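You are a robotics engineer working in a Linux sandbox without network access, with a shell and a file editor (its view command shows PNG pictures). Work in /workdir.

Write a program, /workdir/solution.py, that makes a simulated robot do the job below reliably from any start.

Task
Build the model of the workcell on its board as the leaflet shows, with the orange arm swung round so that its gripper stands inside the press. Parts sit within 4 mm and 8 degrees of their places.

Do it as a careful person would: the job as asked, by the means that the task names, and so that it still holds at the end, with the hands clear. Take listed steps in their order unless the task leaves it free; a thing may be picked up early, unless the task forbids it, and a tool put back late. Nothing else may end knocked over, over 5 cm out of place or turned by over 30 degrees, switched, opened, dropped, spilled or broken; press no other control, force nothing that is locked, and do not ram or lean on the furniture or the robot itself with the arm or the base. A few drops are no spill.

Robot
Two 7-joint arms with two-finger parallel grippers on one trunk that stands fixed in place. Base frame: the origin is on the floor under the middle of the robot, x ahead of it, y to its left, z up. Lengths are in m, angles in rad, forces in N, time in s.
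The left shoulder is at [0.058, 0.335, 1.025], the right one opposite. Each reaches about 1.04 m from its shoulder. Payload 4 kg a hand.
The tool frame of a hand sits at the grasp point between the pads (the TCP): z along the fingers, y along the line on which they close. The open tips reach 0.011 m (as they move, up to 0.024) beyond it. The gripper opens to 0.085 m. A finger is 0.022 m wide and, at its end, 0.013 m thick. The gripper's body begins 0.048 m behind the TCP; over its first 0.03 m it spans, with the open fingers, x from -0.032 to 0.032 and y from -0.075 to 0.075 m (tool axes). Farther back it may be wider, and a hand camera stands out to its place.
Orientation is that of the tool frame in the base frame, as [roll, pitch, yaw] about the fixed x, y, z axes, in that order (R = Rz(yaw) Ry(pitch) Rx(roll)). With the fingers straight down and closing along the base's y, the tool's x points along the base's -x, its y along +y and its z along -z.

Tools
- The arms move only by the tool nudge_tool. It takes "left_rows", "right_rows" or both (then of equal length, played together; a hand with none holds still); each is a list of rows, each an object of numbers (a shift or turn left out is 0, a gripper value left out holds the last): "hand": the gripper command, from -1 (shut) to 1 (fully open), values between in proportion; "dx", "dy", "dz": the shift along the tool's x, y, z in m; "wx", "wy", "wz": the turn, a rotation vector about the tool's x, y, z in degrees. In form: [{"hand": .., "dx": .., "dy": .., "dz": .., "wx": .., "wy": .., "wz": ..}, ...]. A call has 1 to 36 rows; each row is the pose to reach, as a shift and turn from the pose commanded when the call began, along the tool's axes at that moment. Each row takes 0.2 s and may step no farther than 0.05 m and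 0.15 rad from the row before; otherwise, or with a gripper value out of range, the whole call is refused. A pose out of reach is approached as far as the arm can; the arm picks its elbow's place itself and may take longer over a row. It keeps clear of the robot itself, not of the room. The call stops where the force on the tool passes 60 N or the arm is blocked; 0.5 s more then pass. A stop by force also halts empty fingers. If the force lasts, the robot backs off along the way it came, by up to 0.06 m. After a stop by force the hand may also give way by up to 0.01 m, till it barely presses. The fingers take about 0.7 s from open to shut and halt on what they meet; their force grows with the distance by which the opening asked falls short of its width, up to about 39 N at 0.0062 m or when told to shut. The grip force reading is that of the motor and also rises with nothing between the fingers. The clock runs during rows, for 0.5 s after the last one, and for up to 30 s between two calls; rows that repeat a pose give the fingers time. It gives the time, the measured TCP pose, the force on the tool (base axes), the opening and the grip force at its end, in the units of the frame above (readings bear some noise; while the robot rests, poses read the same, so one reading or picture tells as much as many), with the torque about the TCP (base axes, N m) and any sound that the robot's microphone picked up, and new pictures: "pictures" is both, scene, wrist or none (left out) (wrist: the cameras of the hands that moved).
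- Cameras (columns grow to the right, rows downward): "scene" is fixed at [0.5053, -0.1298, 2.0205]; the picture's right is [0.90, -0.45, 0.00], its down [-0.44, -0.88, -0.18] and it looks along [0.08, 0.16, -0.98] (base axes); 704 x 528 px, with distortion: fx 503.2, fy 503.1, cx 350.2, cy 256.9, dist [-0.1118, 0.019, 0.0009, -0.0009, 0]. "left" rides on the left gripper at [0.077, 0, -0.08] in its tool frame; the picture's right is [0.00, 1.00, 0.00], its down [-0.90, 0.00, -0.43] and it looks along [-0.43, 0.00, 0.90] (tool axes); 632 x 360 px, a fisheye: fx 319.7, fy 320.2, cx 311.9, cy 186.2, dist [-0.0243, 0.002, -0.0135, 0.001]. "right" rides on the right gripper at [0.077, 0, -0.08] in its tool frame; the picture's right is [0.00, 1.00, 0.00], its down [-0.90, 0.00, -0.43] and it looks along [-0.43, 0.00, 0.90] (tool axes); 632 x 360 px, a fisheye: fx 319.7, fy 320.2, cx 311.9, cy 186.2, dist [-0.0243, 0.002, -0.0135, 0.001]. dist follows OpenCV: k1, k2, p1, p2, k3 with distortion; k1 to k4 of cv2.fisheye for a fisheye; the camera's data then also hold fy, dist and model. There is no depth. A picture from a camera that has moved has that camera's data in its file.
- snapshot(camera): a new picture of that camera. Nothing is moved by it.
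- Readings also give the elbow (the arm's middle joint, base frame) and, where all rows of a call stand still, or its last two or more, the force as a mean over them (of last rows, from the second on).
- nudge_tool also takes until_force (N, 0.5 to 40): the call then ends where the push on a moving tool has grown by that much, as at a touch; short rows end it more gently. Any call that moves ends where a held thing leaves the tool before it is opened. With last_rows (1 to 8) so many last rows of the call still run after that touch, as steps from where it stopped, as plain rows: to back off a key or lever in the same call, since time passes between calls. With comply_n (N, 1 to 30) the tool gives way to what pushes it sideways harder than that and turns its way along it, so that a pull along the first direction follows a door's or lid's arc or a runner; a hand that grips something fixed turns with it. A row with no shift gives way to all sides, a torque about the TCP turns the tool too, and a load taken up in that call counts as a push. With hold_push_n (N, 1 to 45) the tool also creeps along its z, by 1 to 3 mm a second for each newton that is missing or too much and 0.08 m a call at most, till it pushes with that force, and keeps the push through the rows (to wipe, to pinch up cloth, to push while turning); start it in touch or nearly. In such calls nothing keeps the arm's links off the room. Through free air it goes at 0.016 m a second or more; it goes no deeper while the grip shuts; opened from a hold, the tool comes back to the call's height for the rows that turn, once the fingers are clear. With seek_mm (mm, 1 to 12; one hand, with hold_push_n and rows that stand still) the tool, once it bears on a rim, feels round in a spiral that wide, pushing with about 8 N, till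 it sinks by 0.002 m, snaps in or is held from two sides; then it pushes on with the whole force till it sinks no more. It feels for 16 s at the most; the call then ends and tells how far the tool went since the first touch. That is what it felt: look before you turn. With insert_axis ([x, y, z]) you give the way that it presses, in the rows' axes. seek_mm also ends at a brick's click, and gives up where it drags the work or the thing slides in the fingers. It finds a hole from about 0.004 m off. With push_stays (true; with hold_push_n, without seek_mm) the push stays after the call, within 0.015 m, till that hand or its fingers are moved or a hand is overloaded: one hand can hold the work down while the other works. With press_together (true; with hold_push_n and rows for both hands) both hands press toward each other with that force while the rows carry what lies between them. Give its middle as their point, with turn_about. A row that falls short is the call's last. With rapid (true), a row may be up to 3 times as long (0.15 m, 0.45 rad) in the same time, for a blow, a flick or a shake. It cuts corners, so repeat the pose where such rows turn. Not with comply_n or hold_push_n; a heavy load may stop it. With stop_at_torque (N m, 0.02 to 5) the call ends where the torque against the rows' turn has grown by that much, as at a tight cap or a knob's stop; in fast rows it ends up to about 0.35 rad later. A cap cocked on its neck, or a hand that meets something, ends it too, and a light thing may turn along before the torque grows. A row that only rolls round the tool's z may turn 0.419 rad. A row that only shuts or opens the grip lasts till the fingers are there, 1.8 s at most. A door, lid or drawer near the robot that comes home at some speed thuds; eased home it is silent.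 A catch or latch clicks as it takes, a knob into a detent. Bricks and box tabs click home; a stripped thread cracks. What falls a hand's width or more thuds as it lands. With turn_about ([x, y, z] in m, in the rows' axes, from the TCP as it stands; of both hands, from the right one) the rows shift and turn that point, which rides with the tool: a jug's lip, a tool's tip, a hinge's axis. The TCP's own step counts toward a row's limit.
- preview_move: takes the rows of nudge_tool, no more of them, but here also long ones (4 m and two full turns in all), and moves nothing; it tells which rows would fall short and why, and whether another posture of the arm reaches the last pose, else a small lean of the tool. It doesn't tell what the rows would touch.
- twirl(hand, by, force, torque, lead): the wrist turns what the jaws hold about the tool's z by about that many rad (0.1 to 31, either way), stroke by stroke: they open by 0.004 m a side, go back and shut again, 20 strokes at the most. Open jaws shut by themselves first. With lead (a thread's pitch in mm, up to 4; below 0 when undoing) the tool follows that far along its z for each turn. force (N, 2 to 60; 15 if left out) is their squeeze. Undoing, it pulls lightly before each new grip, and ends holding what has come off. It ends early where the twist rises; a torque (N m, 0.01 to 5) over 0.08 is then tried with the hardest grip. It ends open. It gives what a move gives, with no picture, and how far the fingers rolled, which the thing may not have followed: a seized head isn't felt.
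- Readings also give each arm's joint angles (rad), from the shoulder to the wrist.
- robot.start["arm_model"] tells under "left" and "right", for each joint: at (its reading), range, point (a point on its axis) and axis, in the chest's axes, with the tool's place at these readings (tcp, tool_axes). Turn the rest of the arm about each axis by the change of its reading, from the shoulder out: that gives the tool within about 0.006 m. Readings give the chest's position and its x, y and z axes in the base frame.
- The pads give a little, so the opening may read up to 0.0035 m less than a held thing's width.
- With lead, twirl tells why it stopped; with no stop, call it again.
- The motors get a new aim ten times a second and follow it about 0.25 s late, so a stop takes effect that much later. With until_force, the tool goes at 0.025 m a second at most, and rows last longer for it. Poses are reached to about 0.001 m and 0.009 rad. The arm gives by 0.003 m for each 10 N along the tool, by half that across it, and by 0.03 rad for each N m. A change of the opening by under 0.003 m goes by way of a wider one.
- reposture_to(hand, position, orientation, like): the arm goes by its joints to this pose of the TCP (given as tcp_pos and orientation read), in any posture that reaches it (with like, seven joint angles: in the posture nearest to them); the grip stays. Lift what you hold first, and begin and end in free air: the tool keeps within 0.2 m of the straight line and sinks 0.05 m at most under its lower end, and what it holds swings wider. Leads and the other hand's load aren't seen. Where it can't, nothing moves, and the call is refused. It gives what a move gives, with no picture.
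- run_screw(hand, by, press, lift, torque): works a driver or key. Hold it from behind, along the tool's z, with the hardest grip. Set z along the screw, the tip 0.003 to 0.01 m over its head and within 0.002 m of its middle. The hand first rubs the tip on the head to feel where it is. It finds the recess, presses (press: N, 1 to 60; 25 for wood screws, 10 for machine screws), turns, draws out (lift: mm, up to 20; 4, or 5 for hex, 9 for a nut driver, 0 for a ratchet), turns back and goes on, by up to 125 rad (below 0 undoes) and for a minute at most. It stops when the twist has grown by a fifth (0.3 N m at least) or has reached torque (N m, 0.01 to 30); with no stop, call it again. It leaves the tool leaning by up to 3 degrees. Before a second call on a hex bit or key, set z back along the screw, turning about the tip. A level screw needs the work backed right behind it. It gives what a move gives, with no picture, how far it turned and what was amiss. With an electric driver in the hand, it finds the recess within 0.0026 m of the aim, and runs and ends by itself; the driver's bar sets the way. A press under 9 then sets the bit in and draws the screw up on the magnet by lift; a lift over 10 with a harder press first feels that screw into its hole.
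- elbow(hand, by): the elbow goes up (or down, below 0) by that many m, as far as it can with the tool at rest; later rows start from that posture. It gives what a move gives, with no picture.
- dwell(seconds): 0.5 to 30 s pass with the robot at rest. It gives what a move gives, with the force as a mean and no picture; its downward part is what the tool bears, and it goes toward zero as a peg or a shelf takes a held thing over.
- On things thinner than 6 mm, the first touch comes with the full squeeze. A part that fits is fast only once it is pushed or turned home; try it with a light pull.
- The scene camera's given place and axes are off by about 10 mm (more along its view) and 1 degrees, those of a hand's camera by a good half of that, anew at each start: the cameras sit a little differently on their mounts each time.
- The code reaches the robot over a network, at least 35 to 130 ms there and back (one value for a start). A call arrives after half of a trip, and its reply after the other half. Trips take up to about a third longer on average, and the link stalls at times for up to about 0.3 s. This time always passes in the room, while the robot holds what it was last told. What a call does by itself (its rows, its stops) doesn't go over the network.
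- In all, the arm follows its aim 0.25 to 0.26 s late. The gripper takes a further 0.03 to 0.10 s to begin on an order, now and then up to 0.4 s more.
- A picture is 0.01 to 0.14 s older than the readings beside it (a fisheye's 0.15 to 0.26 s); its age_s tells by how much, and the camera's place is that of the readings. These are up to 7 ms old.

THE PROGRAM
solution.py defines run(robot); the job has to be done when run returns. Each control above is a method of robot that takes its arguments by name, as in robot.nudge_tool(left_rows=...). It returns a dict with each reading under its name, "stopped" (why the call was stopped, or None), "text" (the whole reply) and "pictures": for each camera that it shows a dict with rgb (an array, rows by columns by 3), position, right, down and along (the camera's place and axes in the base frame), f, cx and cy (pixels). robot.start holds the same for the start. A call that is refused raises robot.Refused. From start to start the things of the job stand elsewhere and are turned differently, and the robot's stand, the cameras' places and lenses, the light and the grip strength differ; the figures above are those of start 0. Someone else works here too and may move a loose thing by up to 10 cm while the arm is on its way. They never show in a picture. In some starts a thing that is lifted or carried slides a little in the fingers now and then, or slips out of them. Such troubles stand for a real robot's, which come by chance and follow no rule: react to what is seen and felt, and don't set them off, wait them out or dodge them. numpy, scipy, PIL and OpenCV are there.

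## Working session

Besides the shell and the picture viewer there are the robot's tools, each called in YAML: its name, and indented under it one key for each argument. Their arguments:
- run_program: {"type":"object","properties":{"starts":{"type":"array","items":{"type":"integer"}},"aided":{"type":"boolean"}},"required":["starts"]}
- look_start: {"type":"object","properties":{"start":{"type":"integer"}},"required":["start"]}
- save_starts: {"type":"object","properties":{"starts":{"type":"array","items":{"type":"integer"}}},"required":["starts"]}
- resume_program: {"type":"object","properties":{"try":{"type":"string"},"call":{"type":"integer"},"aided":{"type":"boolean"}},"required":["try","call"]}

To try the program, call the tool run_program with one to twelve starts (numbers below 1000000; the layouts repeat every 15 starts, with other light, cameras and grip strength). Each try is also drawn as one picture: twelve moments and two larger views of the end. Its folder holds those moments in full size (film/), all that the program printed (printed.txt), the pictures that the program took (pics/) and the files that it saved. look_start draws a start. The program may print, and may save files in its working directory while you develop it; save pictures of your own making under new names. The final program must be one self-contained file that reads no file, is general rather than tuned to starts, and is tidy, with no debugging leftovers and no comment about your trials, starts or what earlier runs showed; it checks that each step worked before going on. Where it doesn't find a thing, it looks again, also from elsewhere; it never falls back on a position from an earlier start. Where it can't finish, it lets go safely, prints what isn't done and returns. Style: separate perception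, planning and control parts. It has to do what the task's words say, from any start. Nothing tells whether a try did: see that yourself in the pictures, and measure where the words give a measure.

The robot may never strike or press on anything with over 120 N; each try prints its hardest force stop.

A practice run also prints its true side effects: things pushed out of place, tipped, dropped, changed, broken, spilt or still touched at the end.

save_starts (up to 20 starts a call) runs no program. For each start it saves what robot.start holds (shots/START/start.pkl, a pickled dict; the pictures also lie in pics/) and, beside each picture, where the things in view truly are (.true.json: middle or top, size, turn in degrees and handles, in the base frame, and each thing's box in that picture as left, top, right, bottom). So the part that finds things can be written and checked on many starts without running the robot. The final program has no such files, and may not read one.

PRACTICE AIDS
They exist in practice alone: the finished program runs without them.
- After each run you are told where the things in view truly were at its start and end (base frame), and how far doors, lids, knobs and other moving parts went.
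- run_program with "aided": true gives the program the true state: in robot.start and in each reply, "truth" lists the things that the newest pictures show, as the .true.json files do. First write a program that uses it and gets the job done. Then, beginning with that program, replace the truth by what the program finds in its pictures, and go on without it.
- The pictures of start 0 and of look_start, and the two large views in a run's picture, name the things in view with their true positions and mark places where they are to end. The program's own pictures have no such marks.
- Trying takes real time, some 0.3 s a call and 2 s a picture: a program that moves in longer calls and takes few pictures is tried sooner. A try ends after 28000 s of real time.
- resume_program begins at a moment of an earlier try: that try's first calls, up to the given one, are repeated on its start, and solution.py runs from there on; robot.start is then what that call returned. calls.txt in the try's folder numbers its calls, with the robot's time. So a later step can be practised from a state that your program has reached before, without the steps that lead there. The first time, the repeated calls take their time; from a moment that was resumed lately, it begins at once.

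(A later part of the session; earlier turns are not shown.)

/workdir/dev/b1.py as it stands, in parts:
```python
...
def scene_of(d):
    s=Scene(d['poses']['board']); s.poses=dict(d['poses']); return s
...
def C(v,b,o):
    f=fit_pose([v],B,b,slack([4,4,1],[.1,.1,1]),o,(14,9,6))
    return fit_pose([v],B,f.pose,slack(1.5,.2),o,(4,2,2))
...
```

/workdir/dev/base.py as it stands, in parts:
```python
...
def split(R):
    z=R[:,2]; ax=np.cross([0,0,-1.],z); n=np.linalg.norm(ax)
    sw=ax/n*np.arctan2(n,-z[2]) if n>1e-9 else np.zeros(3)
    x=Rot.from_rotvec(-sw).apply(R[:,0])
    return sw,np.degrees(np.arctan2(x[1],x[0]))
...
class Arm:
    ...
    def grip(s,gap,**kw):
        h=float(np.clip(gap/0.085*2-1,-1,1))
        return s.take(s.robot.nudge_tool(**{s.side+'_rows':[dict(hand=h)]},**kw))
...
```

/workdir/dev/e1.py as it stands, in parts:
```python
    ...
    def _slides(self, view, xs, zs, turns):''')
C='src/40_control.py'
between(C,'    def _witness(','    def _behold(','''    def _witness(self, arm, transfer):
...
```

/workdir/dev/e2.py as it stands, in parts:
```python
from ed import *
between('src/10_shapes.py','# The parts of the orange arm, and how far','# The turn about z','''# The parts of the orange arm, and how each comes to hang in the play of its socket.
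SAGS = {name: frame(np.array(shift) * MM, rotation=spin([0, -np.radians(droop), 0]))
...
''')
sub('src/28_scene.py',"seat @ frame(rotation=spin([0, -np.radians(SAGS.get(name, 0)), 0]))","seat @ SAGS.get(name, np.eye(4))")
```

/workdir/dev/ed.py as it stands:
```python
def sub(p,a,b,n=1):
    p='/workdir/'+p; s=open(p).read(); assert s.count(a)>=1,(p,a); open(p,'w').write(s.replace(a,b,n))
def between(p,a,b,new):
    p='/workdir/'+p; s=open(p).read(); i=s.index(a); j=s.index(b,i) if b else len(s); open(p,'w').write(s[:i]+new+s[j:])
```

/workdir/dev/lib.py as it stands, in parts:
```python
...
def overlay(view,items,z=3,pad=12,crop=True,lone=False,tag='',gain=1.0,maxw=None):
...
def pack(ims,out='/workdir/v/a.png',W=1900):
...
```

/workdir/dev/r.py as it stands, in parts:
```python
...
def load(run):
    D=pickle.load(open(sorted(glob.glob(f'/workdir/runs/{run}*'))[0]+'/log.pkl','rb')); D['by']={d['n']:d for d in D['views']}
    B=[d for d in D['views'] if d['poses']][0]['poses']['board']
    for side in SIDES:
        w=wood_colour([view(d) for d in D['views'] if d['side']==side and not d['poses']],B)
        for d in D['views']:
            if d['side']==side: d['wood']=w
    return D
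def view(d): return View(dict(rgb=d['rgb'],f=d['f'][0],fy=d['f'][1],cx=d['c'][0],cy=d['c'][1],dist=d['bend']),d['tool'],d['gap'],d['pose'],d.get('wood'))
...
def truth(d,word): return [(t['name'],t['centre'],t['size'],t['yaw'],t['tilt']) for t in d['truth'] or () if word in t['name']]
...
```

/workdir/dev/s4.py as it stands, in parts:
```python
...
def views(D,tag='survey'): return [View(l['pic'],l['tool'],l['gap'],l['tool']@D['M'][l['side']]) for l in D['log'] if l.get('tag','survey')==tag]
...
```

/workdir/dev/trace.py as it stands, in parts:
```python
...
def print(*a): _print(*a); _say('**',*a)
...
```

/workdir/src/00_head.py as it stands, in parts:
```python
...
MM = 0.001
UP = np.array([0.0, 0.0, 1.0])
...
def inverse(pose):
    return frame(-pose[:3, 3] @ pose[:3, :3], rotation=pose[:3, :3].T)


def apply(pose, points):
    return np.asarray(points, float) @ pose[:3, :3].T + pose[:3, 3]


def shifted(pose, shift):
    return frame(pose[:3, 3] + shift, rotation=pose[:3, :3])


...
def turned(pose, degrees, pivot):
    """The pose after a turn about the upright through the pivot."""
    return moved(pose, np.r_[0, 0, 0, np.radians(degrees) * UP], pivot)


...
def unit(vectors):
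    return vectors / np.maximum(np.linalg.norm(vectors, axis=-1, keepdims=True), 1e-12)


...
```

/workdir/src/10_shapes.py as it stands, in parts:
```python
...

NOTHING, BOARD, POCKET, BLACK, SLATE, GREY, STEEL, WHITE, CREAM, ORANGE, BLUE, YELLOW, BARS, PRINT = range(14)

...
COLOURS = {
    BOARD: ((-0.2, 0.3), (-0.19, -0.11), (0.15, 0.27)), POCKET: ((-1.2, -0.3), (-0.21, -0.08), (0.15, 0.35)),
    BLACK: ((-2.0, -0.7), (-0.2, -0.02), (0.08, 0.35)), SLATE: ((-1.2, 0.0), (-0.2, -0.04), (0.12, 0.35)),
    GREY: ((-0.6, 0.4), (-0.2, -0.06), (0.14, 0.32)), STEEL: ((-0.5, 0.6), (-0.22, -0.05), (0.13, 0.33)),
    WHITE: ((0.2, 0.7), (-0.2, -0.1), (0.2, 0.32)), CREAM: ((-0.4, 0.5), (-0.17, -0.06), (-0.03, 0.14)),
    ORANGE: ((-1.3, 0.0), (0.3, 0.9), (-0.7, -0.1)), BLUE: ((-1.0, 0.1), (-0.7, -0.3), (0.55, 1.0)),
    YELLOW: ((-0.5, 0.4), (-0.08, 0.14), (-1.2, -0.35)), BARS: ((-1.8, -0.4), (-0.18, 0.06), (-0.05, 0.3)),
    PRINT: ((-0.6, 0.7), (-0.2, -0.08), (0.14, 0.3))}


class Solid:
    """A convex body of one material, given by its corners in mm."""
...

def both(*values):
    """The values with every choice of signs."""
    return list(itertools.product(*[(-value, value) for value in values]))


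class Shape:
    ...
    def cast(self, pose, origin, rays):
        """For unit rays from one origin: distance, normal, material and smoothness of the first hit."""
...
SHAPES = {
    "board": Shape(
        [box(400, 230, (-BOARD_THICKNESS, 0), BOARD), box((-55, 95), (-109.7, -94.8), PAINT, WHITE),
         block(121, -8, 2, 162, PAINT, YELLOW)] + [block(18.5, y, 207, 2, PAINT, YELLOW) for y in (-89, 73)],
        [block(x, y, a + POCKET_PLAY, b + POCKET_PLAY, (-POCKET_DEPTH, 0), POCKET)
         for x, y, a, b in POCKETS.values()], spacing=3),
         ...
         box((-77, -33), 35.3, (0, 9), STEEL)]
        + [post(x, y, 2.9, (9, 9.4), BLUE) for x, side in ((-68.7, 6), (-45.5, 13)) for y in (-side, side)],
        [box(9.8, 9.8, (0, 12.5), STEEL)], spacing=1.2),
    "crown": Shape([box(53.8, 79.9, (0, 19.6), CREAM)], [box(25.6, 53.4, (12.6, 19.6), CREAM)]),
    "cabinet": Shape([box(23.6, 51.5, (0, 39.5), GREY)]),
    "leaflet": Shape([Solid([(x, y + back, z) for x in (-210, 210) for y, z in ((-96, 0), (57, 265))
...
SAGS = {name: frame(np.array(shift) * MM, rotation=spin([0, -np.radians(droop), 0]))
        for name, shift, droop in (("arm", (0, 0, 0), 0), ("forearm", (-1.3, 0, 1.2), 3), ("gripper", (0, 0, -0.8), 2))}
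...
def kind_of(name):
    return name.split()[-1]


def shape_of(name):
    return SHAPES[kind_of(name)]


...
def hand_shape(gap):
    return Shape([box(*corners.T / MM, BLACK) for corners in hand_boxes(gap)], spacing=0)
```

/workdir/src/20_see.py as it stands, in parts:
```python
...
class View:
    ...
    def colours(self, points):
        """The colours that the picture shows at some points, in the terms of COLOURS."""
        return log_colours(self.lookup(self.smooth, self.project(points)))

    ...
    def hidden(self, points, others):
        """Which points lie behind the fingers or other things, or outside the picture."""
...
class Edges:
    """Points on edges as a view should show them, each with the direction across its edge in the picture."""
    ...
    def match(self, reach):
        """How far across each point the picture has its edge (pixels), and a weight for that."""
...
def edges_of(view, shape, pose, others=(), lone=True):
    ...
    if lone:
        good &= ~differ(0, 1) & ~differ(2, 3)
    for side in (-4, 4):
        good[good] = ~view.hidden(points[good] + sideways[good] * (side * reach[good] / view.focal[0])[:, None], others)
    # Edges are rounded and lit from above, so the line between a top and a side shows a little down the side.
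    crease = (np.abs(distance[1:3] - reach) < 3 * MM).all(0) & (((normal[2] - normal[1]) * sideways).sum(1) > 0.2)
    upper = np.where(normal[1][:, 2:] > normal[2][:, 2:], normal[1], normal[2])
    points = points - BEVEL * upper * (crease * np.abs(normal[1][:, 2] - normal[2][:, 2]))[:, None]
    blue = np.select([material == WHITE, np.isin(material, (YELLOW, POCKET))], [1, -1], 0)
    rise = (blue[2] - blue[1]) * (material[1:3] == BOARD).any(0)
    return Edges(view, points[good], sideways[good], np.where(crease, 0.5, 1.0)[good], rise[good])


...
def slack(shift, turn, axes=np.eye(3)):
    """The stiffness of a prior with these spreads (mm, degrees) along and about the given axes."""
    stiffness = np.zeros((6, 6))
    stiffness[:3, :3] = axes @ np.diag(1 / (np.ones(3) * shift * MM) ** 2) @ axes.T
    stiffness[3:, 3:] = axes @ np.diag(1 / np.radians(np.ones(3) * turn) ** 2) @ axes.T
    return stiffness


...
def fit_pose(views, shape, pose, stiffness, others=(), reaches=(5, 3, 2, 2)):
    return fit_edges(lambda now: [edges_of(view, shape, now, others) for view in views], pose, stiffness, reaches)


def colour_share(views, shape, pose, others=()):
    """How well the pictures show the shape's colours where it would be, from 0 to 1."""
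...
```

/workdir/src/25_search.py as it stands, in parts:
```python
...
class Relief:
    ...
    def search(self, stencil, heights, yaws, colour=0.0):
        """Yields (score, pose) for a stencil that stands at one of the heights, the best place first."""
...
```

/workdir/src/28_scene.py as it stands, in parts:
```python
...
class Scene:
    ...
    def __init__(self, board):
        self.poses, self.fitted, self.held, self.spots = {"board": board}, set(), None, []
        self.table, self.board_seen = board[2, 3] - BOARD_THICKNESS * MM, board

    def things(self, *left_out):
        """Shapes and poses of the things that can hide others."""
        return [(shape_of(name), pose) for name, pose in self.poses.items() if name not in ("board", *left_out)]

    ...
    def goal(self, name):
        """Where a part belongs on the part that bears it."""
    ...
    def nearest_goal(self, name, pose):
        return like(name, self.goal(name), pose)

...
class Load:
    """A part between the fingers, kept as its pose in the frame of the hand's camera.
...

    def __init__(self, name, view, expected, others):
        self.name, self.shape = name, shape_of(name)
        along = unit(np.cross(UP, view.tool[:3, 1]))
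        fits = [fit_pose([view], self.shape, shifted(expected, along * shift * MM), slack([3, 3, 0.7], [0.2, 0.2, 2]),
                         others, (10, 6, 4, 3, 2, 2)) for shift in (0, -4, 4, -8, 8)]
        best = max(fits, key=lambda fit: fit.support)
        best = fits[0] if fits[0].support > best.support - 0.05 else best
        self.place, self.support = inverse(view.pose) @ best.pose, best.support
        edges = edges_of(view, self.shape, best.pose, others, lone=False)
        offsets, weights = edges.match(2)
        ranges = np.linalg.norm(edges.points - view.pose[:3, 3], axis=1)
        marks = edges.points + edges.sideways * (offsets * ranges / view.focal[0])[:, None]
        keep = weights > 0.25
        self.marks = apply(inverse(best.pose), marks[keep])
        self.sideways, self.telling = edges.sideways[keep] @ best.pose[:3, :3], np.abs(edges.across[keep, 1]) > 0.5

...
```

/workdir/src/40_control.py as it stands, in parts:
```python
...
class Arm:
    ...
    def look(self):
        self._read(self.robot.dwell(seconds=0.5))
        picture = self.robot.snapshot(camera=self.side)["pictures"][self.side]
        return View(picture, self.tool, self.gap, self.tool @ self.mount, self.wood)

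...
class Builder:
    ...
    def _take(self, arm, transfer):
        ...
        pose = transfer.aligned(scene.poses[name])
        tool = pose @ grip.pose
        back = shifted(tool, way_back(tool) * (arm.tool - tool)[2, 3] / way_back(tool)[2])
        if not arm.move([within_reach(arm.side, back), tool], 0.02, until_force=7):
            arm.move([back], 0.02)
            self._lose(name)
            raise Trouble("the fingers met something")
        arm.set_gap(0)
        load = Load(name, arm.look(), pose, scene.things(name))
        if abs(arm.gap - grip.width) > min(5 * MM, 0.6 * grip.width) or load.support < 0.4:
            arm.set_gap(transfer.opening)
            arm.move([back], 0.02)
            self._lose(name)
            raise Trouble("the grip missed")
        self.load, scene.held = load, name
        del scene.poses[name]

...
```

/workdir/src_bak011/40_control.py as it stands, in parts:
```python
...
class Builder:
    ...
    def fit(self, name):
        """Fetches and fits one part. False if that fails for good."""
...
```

View /workdir/v/a.png

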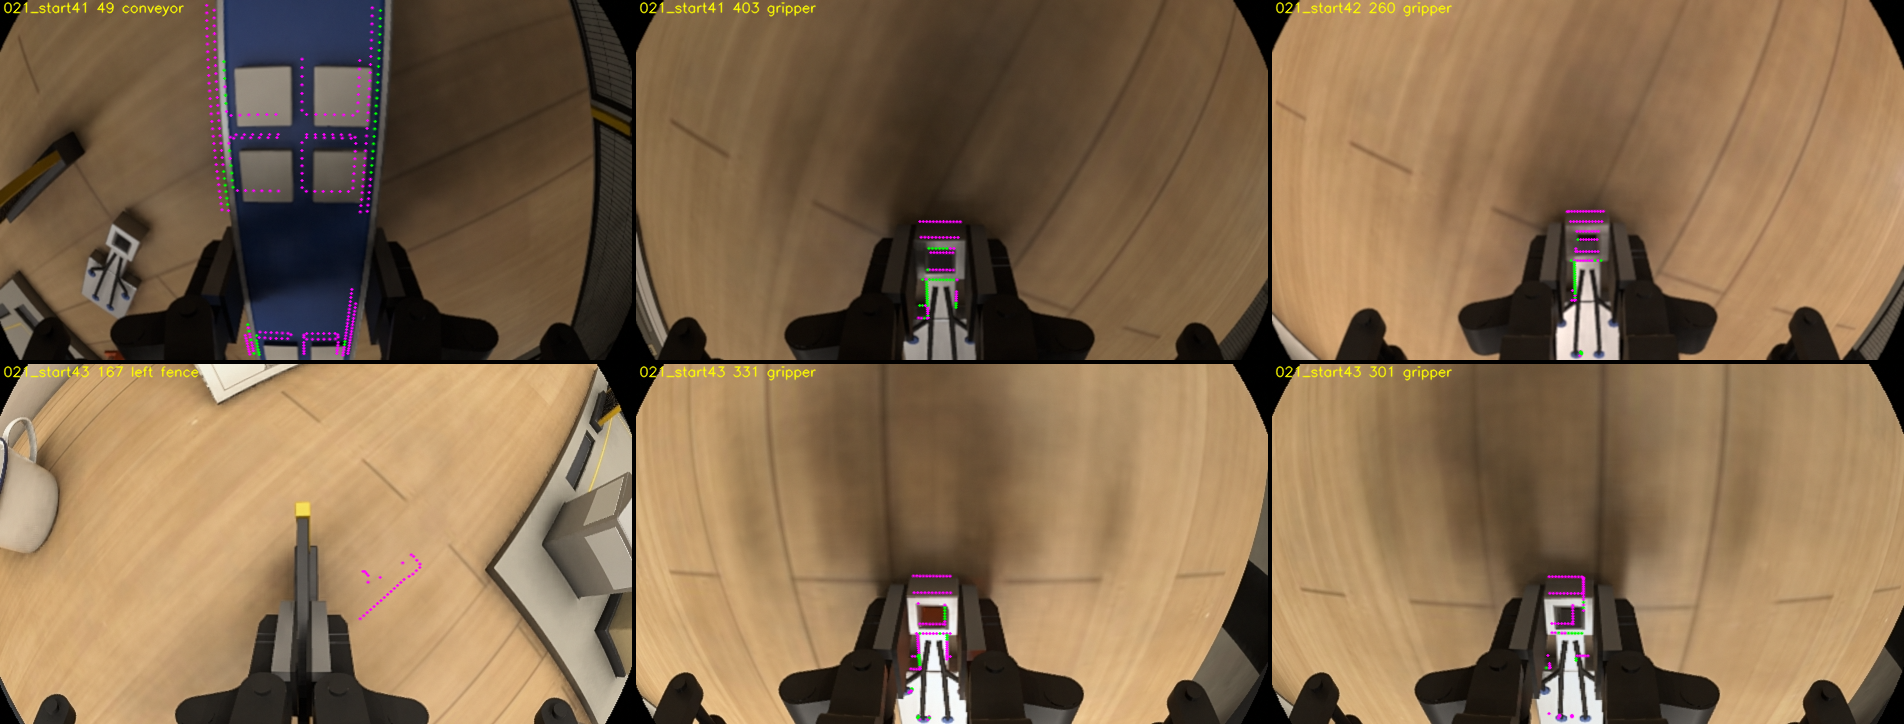

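```bash
cd /workdir/dev && cat > w5.py <<'E'
from b1 import *
import re
def loads(runs):
  for run in runs:
    D=load(run); tw=0
    for l in open(glob.glob(f'/workdir/runs/{run}*')[0]+'/trace.txt'):
        if 'PLAN' in l:
            m=re.search(r'PLAN (.*) (left|right) c.* s\[(.*)\] tw(\S+)',l); name=m.group(1); spot=np.array(m.group(3).split(),float)*MM; tw=float(m.group(4))
        if '] load ' in l:
            n=int(re.match(r'\[\s*(\d+)',l).group(1)); d=D['by'][n]; P=d['poses'][name]; exp=turned(P,tw,apply(P,spot))
            c=[t for t in d['truth'] if NAMES.get(t['name'])==kind_of(name)]; m=apply(exp,shape_of(name).middle)
            t=min(c,key=lambda t:np.linalg.norm(m-t['centre'])) if c else None
            yield run,n,name,d,exp,spot,t
def old(v,sh,exp,spot,o):
    along=unit(np.cross(UP,v.tool[:3,1]))
    fits=[fit_pose([v],sh,shifted(exp,along*s*MM),slack([3,3,.7],[.2,.2,2]),o,(10,6,4,3,2,2)) for s in (0,-4,4,-8,8)]
    b=max(fits,key=lambda f:f.support); return fits[0] if fits[0].support>b.support-.05 else b
def new(v,sh,exp,spot,o,pen=0.025,reach=(5,3,2,2)):
    cl=v.tool[:3,1]; exp=shifted(exp,cl*((v.tool[:3,3]-apply(exp,spot))@cl)); along=unit(np.cross(UP,cl))
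    fits=[fit_pose([v],sh,shifted(exp,along*s*MM),slack([2,2,.7],[.2,.2,1.5]),o,reach) for s in (0,-2,2,-4,4,-7,7,-10,10)]
    return max(fits,key=lambda f:f.support-pen*abs((f.pose-exp)[:3,3]@along)/MM)
if __name__=='__main__':
  E=collections.defaultdict(list)
  for run,n,name,d,exp,spot,t in loads(['021_start%d'%k for k in range(40,47)]):
    v=view(d); sh=shape_of(name); o=scene_of(d).things(name); cl=v.tool[:3,1]; along=unit(np.cross(UP,cl)); ax=np.array([along,np.cross(UP,along),UP]); r=[]
    if t is None: continue
    for F in (old,new):
        f=F(v,sh,exp,spot,o); r.append(np.r_[ax@(apply(f.pose,sh.middle)-t['centre'])*1e3,f.support])
    E[kind_of(name)].append(r)
    if np.abs(r[0]-r[1])[:3].max()>1 or min(r[0][3],r[1][3])<0.5: print(run,n,name,f.count,'exp',ax@(apply(exp,sh.middle)-t['centre'])*1e3,'old',r[0],'new',r[1])
  for k,r in E.items(): r=np.array(r); print(k,len(r),'mean',r.mean(0).ravel(),'sd',r.std(0).ravel())
E
python w5.py
```

```text
021_start41 49 conveyor 298 exp [ 0.37  1.   -0.55] old [-2.48 -1.12  0.23  0.34] new [-2.12 -1.73  0.75  0.61]
021_start41 335 pedestal 156 exp [0.39 1.73 0.89] old [-0.85  0.44 -0.52  0.4 ] new [-0.84  0.43 -0.5   0.4 ]
021_start41 403 gripper 94 exp [-0.02  0.56 -1.6 ] old [-8.25  0.75 -1.75  0.53] new [-0.09  0.94 -1.58  0.47]
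021_start42 260 gripper 86 exp [-1.74 -0.63 -1.06] old [ 0.91 -0.36 -1.    0.38] new [-2.25 -0.53 -1.03  0.5 ]
021_start43 167 left fence 27 exp [-4.26 -3.22 -0.17] old [-5.49 -3.39 -0.2   0.28] new [-7.83  0.55 -0.14  0.7 ]
021_start43 301 gripper 97 exp [-1.06  3.36 -1.47] old [-3.03 -0.3  -1.39  0.46] new [-1.93 -0.35 -1.21  0.52]
021_start43 316 gripper 98 exp [ 0.11  0.5  -2.05] old [-0.85  0.9  -2.14  0.59] new [ 0.45  0.83 -1.75  0.57]
021_start43 331 gripper 94 exp [-0.01 -0.43 -1.85] old [-9.55 -3.04 -1.72  0.49] new [-0.64 -0.71 -1.7   0.55]
021_start43 456 crown 139 exp [-0.24  1.27  0.61] old [ 0.82 -2.44  0.49  0.37] new [ 0.74 -2.44  0.43  0.37]
021_start43 472 crown 174 exp [1.93 1.05 1.51] old [ 0.84 -1.33  1.69  0.45] new [ 0.92 -1.36  1.76  0.46]
021_start43 563 crown 139 exp [ 1.07 -1.97  0.2 ] old [-0.48 -0.87  0.55  0.39] new [-0.46 -0.87  0.58  0.4 ]
021_start43 581 crown 261 exp [ 1.12 -0.83  0.53] old [ 0.36  0.45 -0.14  0.45] new [-1.77 -0.48  1.32  0.54]
conveyor 8 mean [-1.02 -0.    0.04  0.66 -0.97 -0.08  0.11  0.69] sd [0.69 0.89 0.49 0.13 0.6  1.   0.54 0.05]
press 7 mean [-0.81 -0.36  0.46  0.66 -0.81 -0.36  0.45  0.66] sd [0.51 0.68 0.33 0.06 0.52 0.68 0.33 0.07]
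vat 7 mean [-1.25 -0.09 -0.94  0.63 -1.25 -0.08 -0.98  0.64] sd [0.44 0.99 0.47 0.06 0.43 0.98 0.47 0.07]
fence 17 mean [-0.37 -0.8  -0.6   0.82 -0.41 -0.61 -0.6   0.85] sd [1.53 0.95 0.72 0.17 2.07 0.73 0.72 0.11]
pedestal 9 mean [-0.84 -0.35 -0.58  0.63 -0.85 -0.35 -0.59  0.63] sd [0.7  0.73 0.31 0.09 0.69 0.73 0.3  0.09]
arm 7 mean [-0.42 -0.02 -0.33  0.66 -0.43 -0.03 -0.36  0.67] sd [0.91 0.96 0.72 0.04 0.91 0.97 0.75 0.04]
forearm 7 mean [ 0.08  0.13 -0.43  0.71  0.08  0.14 -0.43  0.71] sd [0.53 0.58 0.3  0.06 0.52 0.58 0.3  0.06]
gripper 19 mean [-1.44 -0.13 -1.67  0.67 -0.62 -0.01 -1.63  0.69] sd [2.79 0.82 0.47 0.14 1.04 0.5  0.46 0.13]
crown 11 mean [-0.34 -0.42 -0.19  0.68 -0.53 -0.51 -0.06  0.69] sd [0.79 0.89 0.94 0.21 0.85 0.85 1.04 0.2 ]
cabinet 6 mean [-0.68 -0.06 -0.5   0.78 -0.67 -0.06 -0.49  0.79] sd [0.46 1.2  0.56 0.11 0.46 1.2  0.57 0.11]
```

```bash
cd /workdir/dev && cat > w6.py <<'E'
from b1 import *
ims=[];C=[]
for run in ('021_start40','021_start44','021_start46','021_start43'):
    D=load(run)
    for d in D['views']:
        if not d['poses']: continue
        if d['load'] and d['load'][0]=='gripper': P=d['pose']@d['load'][1]
        elif 'gripper' in d['poses']: P=d['poses']['gripper']
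        else: continue
        v=view(d); m=apply(P,SHAPES['gripper'].middle); r=m-d['pose'][:3,3]
        if v.hidden(apply(P,SHAPES['gripper'].face_points[::20]),scene_of(d).things('gripper')).mean()<0.2 and P[2,2]>0.9: C.append((np.linalg.norm(r),unit(r)@P[:3,:3],d,P,run))
print(truth(d,'gripper'))
C.sort(key=lambda c:c[0]); used=[]
for dist,u,d,P,run in C:
    if all(np.linalg.norm(u-w)>0.3 for w in used):
        used.append(u); ims.append(overlay(view(d),[(SHAPES['gripper'],P)],maxw=460,gain=1.3,tag=f"{run[-2:]} {d['n']} {dist:.2f}"))
pack(ims[:12])
E
python w6.py
```

```text
[('model gripper', [0.64, 0.219, 0.828], [0.086, 0.036, 0.013], -90.0, 5)]
```

View /workdir/v/a.png

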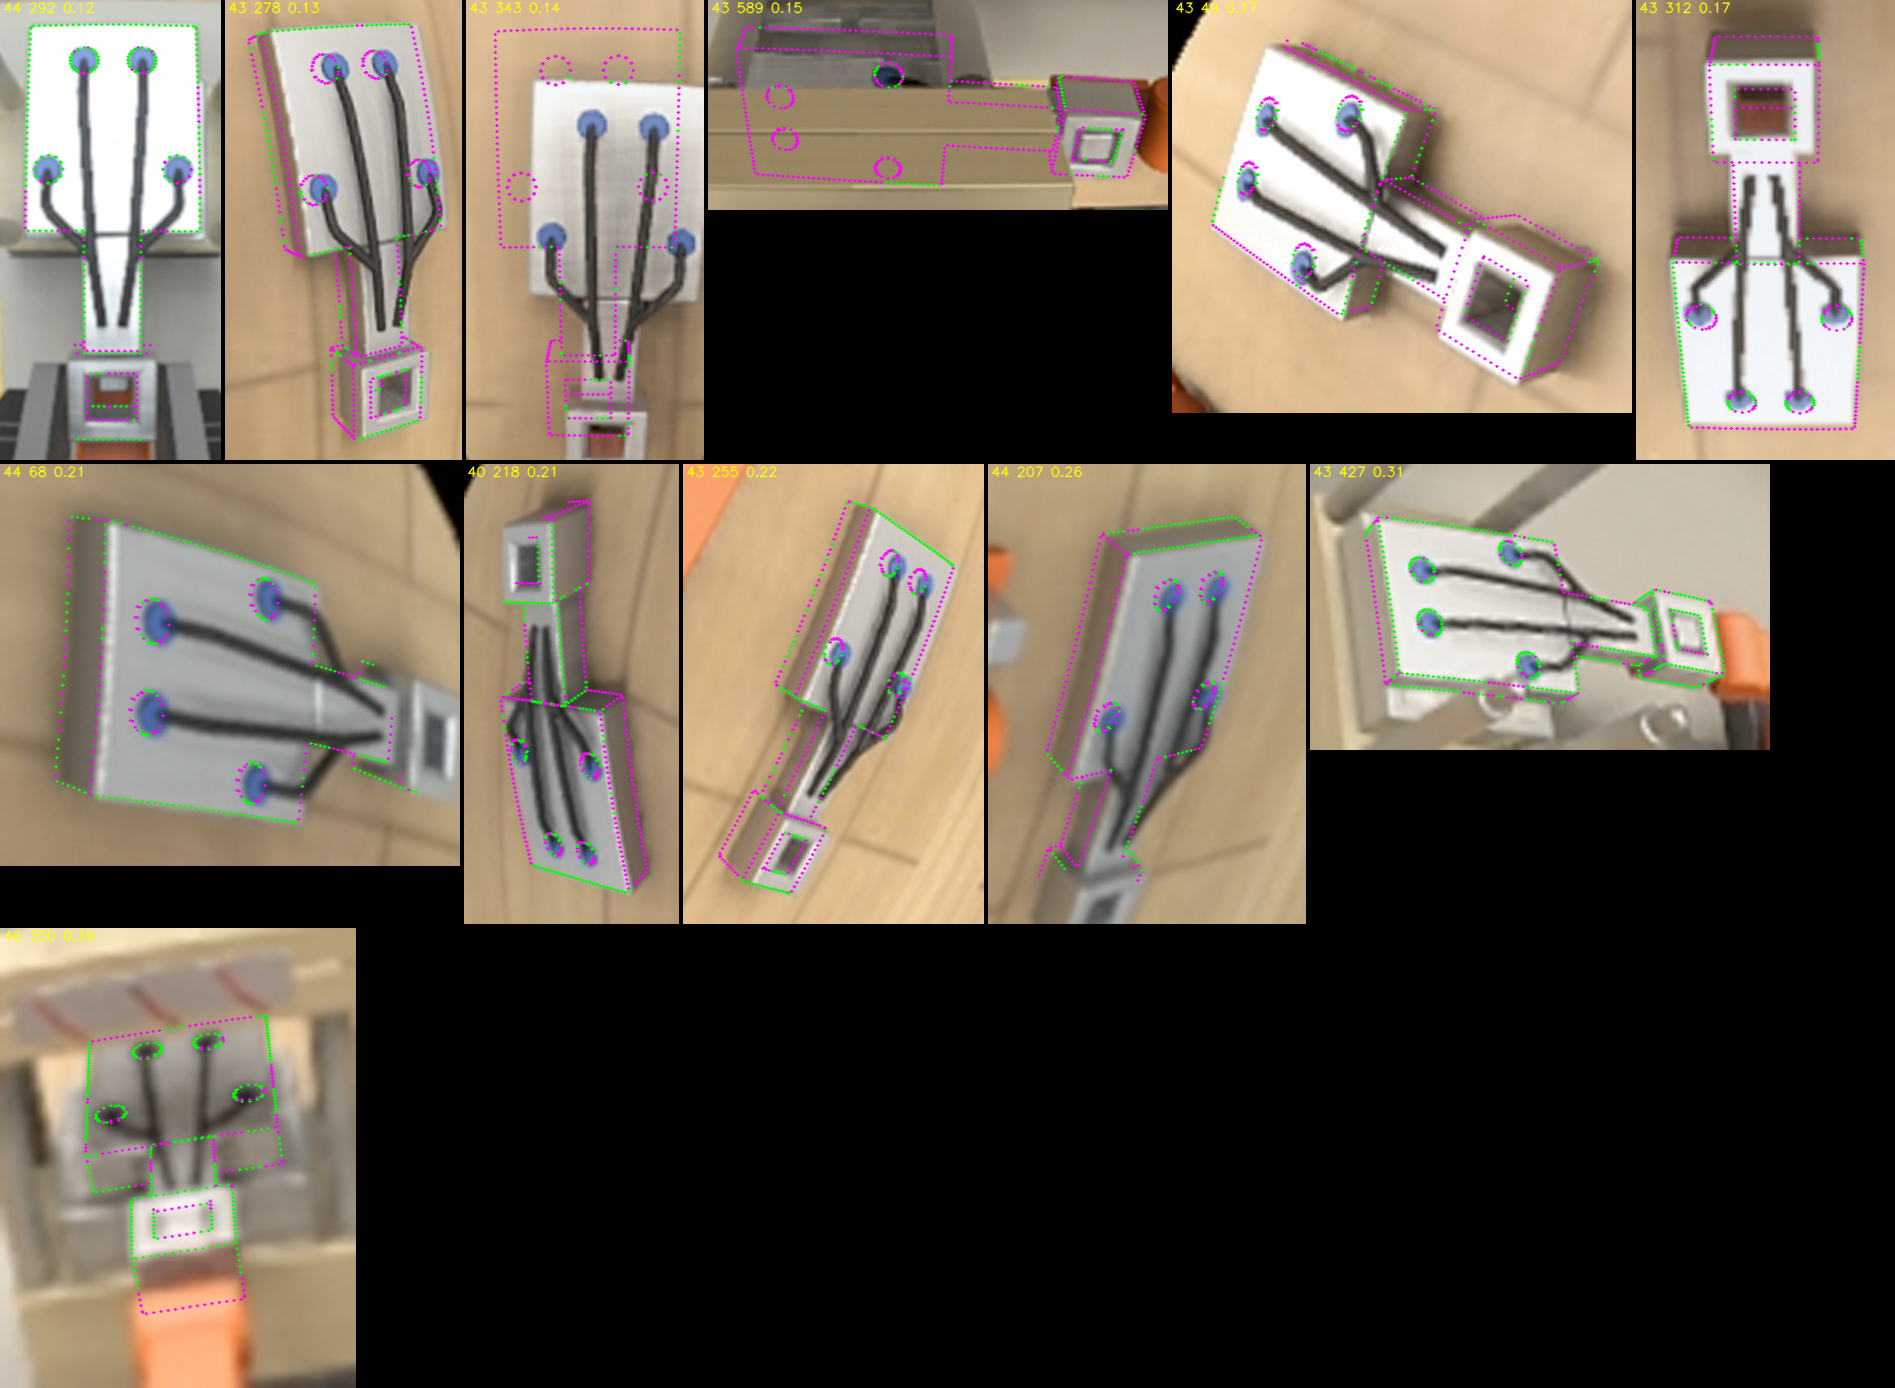

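```bash
cd /workdir/dev && python - <<'E'
from ed import *
sub('src/10_shapes.py','''def both(*values):''','''def strip(start, end, width, zs, material):
    """A level bar between two points whose ends are cut along y."""
    return Solid([(x, y + side, z) for x, y in (start, end) for side in (-width / 2, width / 2) for z in zs], material)


def both(*values):''')
sub('src/10_shapes.py','''for y in (-side, side)],
''','''for y in (-side, side)]
        + [strip((-36, 5.1 * side), (x, y * side), 1.9, (9, 10.6), BLACK)
           for x, y in ((-66, 6), (-14, 2.2)) for side in (-1, 1)],
''')
between('src/28_scene.py','''    def __init__(self, name, view, expected, others):''','''        self.place, self.support''','''    def __init__(self, name, view, expected, others):
        self.name, self.shape = name, shape_of(name)
        along = unit(np.cross(UP, view.tool[:3, 1]))
        fits = [fit_pose([view], self.shape, shifted(expected, along * shift * MM), slack([2, 2, 0.7], [0.2, 0.2, 1.5]),
                         others) for shift in (0, -2, 2, -4, 4, -7, 7, -10, 10)]
        best = max(fits, key=lambda fit: fit.support - 25 * abs((fit.pose - expected)[:3, 3] @ along))
''')
sub('src/40_control.py','''        load = Load(name, arm.look(), pose, scene.things(name))
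        if abs(arm.gap - grip.width) > min(5 * MM, 0.6 * grip.width) or load.support < 0.4:''','''        view, closing = arm.look(), arm.tool[:3, 1]
        centred = shifted(pose, closing * ((arm.tool[:3, 3] - apply(pose, grip.spot)) @ closing))
        load = Load(name, view, centred, scene.things(name))
        if abs(arm.gap - grip.width) > min(5 * MM, 0.6 * grip.width) or load.support < 0.3:''')
E
python w6.py; cat > w7.py <<'E'
from b1 import *
import re
def checks(runs):
  for run in runs:
    D=load(run)
    for l in open(glob.glob(f'/workdir/runs/{run}*')[0]+'/trace.txt'):
        m=re.match(r'\[\s*(\d+).*?\] check (.*) (True|False) (\d)',l)
        if m:
            n=int(m.group(1)); ds=[d for d in D['views'] if d['n']<=n][-int(m.group(4)):]
            yield run,n,m.group(2),m.group(3),ds,l
if __name__=='__main__':
  R=collections.defaultdict(list)
  for run,n,name,res,ds,l in checks(['021_start%d'%k for k in range(40,47)]+['020_start37']):
    s=scene_of(ds[-1]); views=[view(d) for d in ds]; sh=shape_of(name)
    if 'press' not in s.poses: s.poses['press']=s.goal('press')
    seat=s.nearest_goal(name,s.poses.pop(name,s.poses['board']))@SAGS.get(name,np.eye(4)); o=s.things(name)
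    if len(ds)==2: o=o+[(hand_shape(round(ds[0]['gap'],3)),ds[0]['pose']@inverse(_NOM))]
    f=fit_pose(views,sh,seat,slack([1.5,1.5,1],[.5,1,2]),o,(6,4,2,2)); c=colour_share(views,sh,f.pose,o)
    t=[t for t in ds[-1]['truth'] if NAMES.get(t['name'])==kind_of(name)]; e=min([np.linalg.norm(apply(seat,sh.middle)-x['centre'])*1e3 for x in t]+[999])
    R[kind_of(name)].append(f"{f.support:.2f}/{c:.2f}"+(f"[{len(ds)}]" if len(ds)>1 else '')+('' if res=='True' else 'F')+(f"(e{e:.0f} {run[-2:]}/{n})" if e>3.5 else ''))
  for k,v in R.items(): print(k,*v)
E
python w7.py
```

```text
[('model gripper', [0.64, 0.219, 0.828], [0.086, 0.036, 0.013], -90.0, 5)]Traceback (most recent call last):
  File "/workdir/dev/w7.py", line 17, in <module>
    if len(ds)==2: o=o+[(hand_shape(round(ds[0]['gap'],3)),ds[0]['pose']@inverse(_NOM))]
                                                                                 ^^^^
NameError: name '_NOM' is not defined
```

View /workdir/v/a.png

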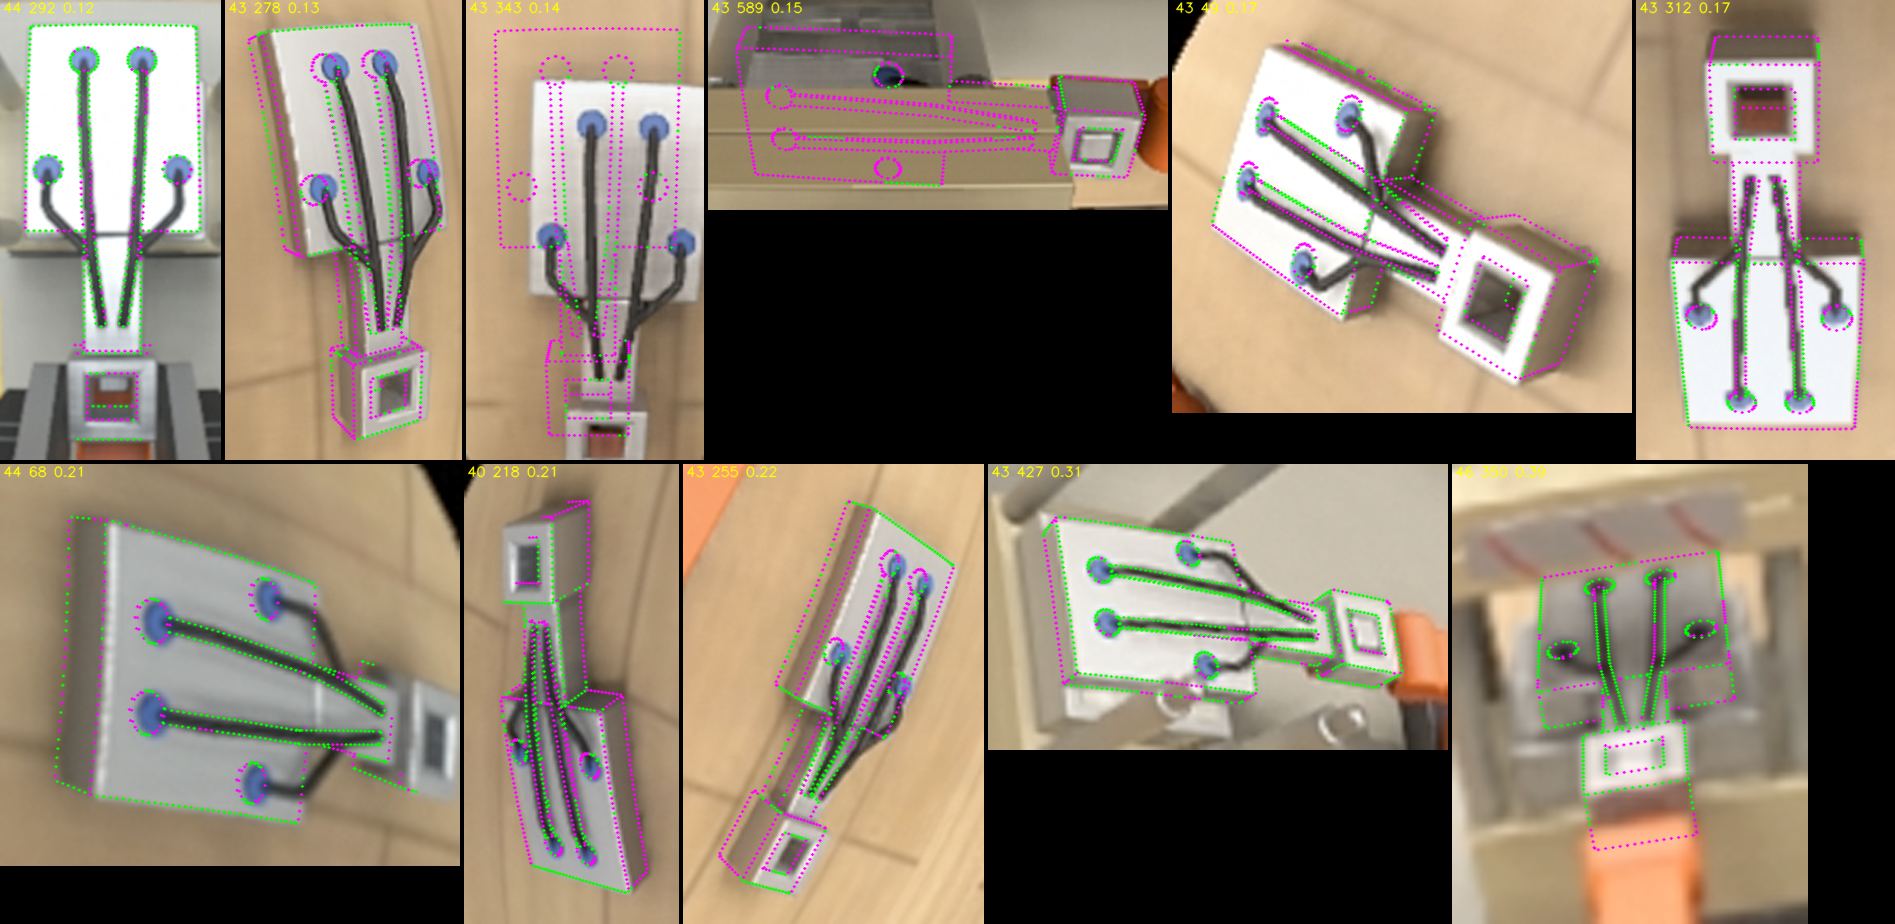

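```bash
cd /workdir/dev && python - <<'E'
from ed import *
sub('src/10_shapes.py','YELLOW, BARS, PRINT = range(14)','YELLOW, BARS, HOSE, PRINT = range(15)')
sub('src/10_shapes.py','1.9, (9, 10.6), BLACK)','1.9, (9, 10.6), HOSE)')
sub('src/10_shapes.py','''    PRINT: ((-0.6, 0.7), (-0.2, -0.08), (0.14, 0.3))}
''','''    HOSE: ((-2.0, -0.3), (-0.2, -0.05), (0.12, 0.35)), PRINT: ((-0.6, 0.7), (-0.2, -0.08), (0.14, 0.3))}

# Where two materials meet: 1 if the second is sure to be the brighter in blue, -1 if the first is.
RISES = np.zeros((PRINT + 1, PRINT + 1))
RISES[[YELLOW, POCKET, BOARD, HOSE], [BOARD, BOARD, WHITE, STEEL]] = 1
RISES -= RISES.T
''')
between('src/20_see.py','    blue = np.select(','    return Edges(view, points[good]','    rise = RISES[material[1], material[2]]\n')
E
sed -i 's/inverse(_NOM)/inverse(frame([0.077,0,-0.08],rotation=np.array([[0,1,0],[-0.903,0,-0.4296],[-0.4296,0,0.903]]).T))/' w7.py; python w7.py; python w5.py | grep gripper
```

```text
conveyor 0.89/0.89 0.83/0.83 0.88/0.83 0.79/0.82 0.83/0.84 0.79/0.84 0.84/0.85
press 0.60/0.90 0.55/0.92 0.62/0.88 0.62/0.89 0.66/0.94 0.63/0.88 0.66/0.91 0.64/0.90
vat 0.63/1.00 0.61/0.91 0.65/0.99 0.68/0.98 0.62/0.99 0.70/0.99 0.65/0.97
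fence 0.79/0.78[2] 0.83/0.80[2] 0.79/0.66[2] 0.39/0.43[4](e105 41/191) 0.36/0.26[4]F(e105 41/205) 0.42/0.39[4]F(e105 41/218) 0.78/0.65[2] 0.77/0.80[2] 0.80/0.80[2] 0.79/0.68[2] 0.80/0.71[2] 0.74/0.81[2] 0.63/0.79[2] 0.83/0.69[2] 0.77/0.68[2] 0.68/0.71[2] 0.84/0.73[2]
pedestal 0.81/0.79 0.64/0.92 0.71/0.88 0.71/0.90 0.73/0.84 0.77/0.76 0.79/0.87 0.83/0.91
arm 0.74/0.81 0.65/0.87 0.57/0.80 0.62/0.82 0.66/0.87 0.65/0.58 0.64/0.85 0.72/0.83
forearm 0.67/0.90 0.90/0.92[4] 0.60/0.91 0.73/0.87 0.88/0.90[4] 0.79/0.69 0.88/0.43[4] 0.68/0.83 0.88/0.90[4] 0.71/0.84 0.89/0.90[4] 0.64/0.87 0.86/0.44[4] 0.56/0.84F 0.90/0.86[4] 0.35/0.36[4]F(e24 37/601) 0.36/0.36[4]F(e24 37/614) 0.35/0.34[4]F(e24 37/632) 0.38/0.34[4]F(e24 37/690) 0.33/0.35[4]F(e24 37/709) 0.33/0.34[4]F(e24 37/766) 0.37/0.35[4]F(e24 37/782) 0.36/0.35[4]F(e24 37/840)
gripper 0.89/0.92[4](e4 40/295) 0.90/0.94[4](e4 42/343) 0.91/0.90[4] 0.89/0.95[4](e5 44/311) 0.93/0.88[4] 0.88/0.92[4] 0.62/0.83[2]F(e5 37/305) 0.82/0.94[4]F(e5 37/319)
crown 0.88/0.96 0.81/0.97 0.95/0.95 0.73/0.97 0.78/0.97 0.86/0.96
cabinet 0.83/0.96 0.80/0.92 0.88/0.94 0.83/0.90 0.84/0.93 0.81/0.95
021_start43 301 gripper 192 exp [-1.06  3.36 -1.47] old [-3.06 -0.36 -1.43  0.59] new [-1.93 -0.43 -1.2   0.59]
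021_start43 331 gripper 189 exp [-0.01 -0.43 -1.85] old [-2.09 -0.71 -1.76  0.66] new [-0.64 -0.84 -1.57  0.67]
gripper 19 mean [-0.84 -0.04 -1.71  0.7  -0.73 -0.06 -1.69  0.7 ] sd [1.24 0.47 0.46 0.08 1.11 0.49 0.48 0.08]
```

```bash
cd /workdir/dev && cat > w8.py <<'E'
from w7 import *
MN="NOTHING BOARD POCKET BLACK SLATE GREY STEEL WHITE CREAM ORANGE BLUE YELLOW BARS HOSE PRINT".split()
def samples(views,sh,P,o):
    pts=apply(P,sh.face_points); nm=sh.face_normals@P[:3,:3].T
    for v in views:
        eye=v.pose[:3,3]; rays=unit(pts-eye); seen=np.flatnonzero((nm*rays).sum(1)<-0.25)
        seen=seen[sh.cast(P,eye,rays[seen])[0]>np.linalg.norm(pts[seen]-eye,axis=1)-MM]; seen=seen[~v.hidden(pts[seen],o)]
        yield v.colours(pts[seen])-v.wood,sh.face_materials[seen],nm[seen,2]
S=collections.defaultdict(list)
for run,n,name,res,ds,l in checks(['021_start%d'%k for k in range(40,47)]):
    if res!='True' or (run[-2:],n)==('41',191): continue
    s=scene_of(ds[-1]); views=[view(d) for d in ds]; sh=shape_of(name)
    if 'press' not in s.poses: s.poses['press']=s.goal('press')
    seat=s.nearest_goal(name,s.poses.pop(name,s.poses['board']))@SAGS.get(name,np.eye(4)); o=s.things(name)
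    if len(ds)==2: views=views[1:]
    f=fit_pose(views,sh,seat,slack([1.5,1.5,1],[.5,1,2]),o,(6,4,2,2))
    for c,m,z in samples(views,sh,f.pose,o):
        for k in set(m):
            for t in (0,1): S[MN[k],t].append(c[(m==k)&((z>0.7)==t)])
for k in sorted(S):
    a=np.vstack(S[k])
    if len(a)>50: print(k,len(a),*[np.percentile(a[:,i],[4,25,50,75,96]) for i in range(3)],COLOURS[MN.index(k[0])] if k[1] else '')
E
python w8.py
```

```text
('BARS', 0) 3442 [-1.13 -0.75 -0.54 -0.31 -0.05] [-0.06 -0.01  0.01  0.04  0.1 ] [-0.26 -0.09 -0.02  0.03  0.11] 
('BLACK', 0) 4382 [-1.77 -1.55 -1.39 -1.01 -0.31] [-0.18 -0.16 -0.14 -0.09  0.01] [-0.06  0.16  0.21  0.24  0.29] 
('BLACK', 1) 1742 [-1.47 -1.18 -1.   -0.82 -0.4 ] [-0.19 -0.16 -0.11 -0.04  0.04] [-0.16  0.07  0.18  0.28  0.31] ((-2.0, -0.7), (-0.2, -0.02), (0.08, 0.35))
('BLUE', 1) 3726 [-1.01 -0.68 -0.51 -0.41 -0.21] [-0.52 -0.45 -0.42 -0.38 -0.24] [0.47 0.69 0.74 0.77 0.81] ((-1.0, 0.1), (-0.7, -0.3), (0.55, 1.0))
('CREAM', 0) 375 [-1.16 -0.42 -0.39 -0.37 -0.29] [-0.09 -0.06 -0.05 -0.04 -0.02] [-0.12 -0.03 -0.02  0.02  0.06] 
('CREAM', 1) 3174 [-0.51 -0.21 -0.01  0.21  0.31] [-0.15 -0.1  -0.1  -0.09 -0.07] [0.03 0.06 0.08 0.09 0.14] ((-0.4, 0.5), (-0.17, -0.06), (-0.03, 0.14))
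('GREY', 0) 2101 [-0.79 -0.51 -0.39 -0.16 -0.08] [-0.15 -0.14 -0.13 -0.11 -0.09] [0.14 0.17 0.19 0.21 0.24] 
('GREY', 1) 3563 [-0.67 -0.4  -0.21 -0.06  0.07] [-0.18 -0.17 -0.17 -0.16 -0.15] [0.23 0.25 0.26 0.27 0.29] ((-0.6, 0.4), (-0.2, -0.06), (0.14, 0.32))
('ORANGE', 0) 1135 [-1.25 -0.95 -0.79 -0.57 -0.22] [0.08 0.51 0.63 0.67 0.73] [-0.81 -0.55 -0.43 -0.22  0.16] 
('ORANGE', 1) 5066 [-0.85 -0.43 -0.23 -0.14 -0.05] [0.17 0.35 0.45 0.53 0.66] [-0.55 -0.28 -0.18 -0.08  0.03] ((-1.3, 0.0), (0.3, 0.9), (-0.7, -0.1))
('SLATE', 0) 667 [-1.59 -1.39 -1.28 -1.16 -0.72] [-0.18 -0.16 -0.14 -0.13  0.48] [-0.16  0.19  0.21  0.24  0.29] 
('SLATE', 1) 1924 [-1.16 -0.93 -0.68 -0.46 -0.24] [-0.18 -0.17 -0.16 -0.14  0.07] [0.19 0.28 0.3  0.31 0.33] ((-1.2, 0.0), (-0.2, -0.04), (0.12, 0.35))
('STEEL', 0) 2736 [-1.02 -0.6  -0.47 -0.34  0.  ] [-0.17 -0.14 -0.12 -0.09  0.26] [0.06 0.13 0.17 0.21 0.28] 
('STEEL', 1) 7464 [-0.33  0.07  0.23  0.35  0.53] [-0.23 -0.19 -0.18 -0.16 -0.14] [0.23 0.27 0.29 0.32 0.41] ((-0.5, 0.6), (-0.22, -0.05), (0.13, 0.33))
('WHITE', 0) 208 [-1.29 -0.95 -0.76 -0.58 -0.06] [-0.41 -0.34 -0.27 -0.19 -0.16] [0.27 0.38 0.57 0.67 0.73] 
('WHITE', 1) 1323 [-0.01  0.2   0.31  0.36  0.43] [-0.21 -0.19 -0.17 -0.16 -0.15] [0.22 0.24 0.26 0.29 0.38] ((0.2, 0.7), (-0.2, -0.1), (0.2, 0.32))
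('YELLOW', 0) 1440 [-0.87 -0.65 -0.44 -0.32 -0.18] [0.   0.05 0.06 0.07 0.1 ] [-1.48 -1.21 -1.04 -0.74 -0.33] 
('YELLOW', 1) 84 [-0.48 -0.12  0.01  0.12  0.28] [-0.08 -0.02  0.02  0.03  0.05] [-1.41 -0.93 -0.71 -0.43 -0.16] ((-0.5, 0.4), (-0.08, 0.14), (-1.2, -0.35))
```

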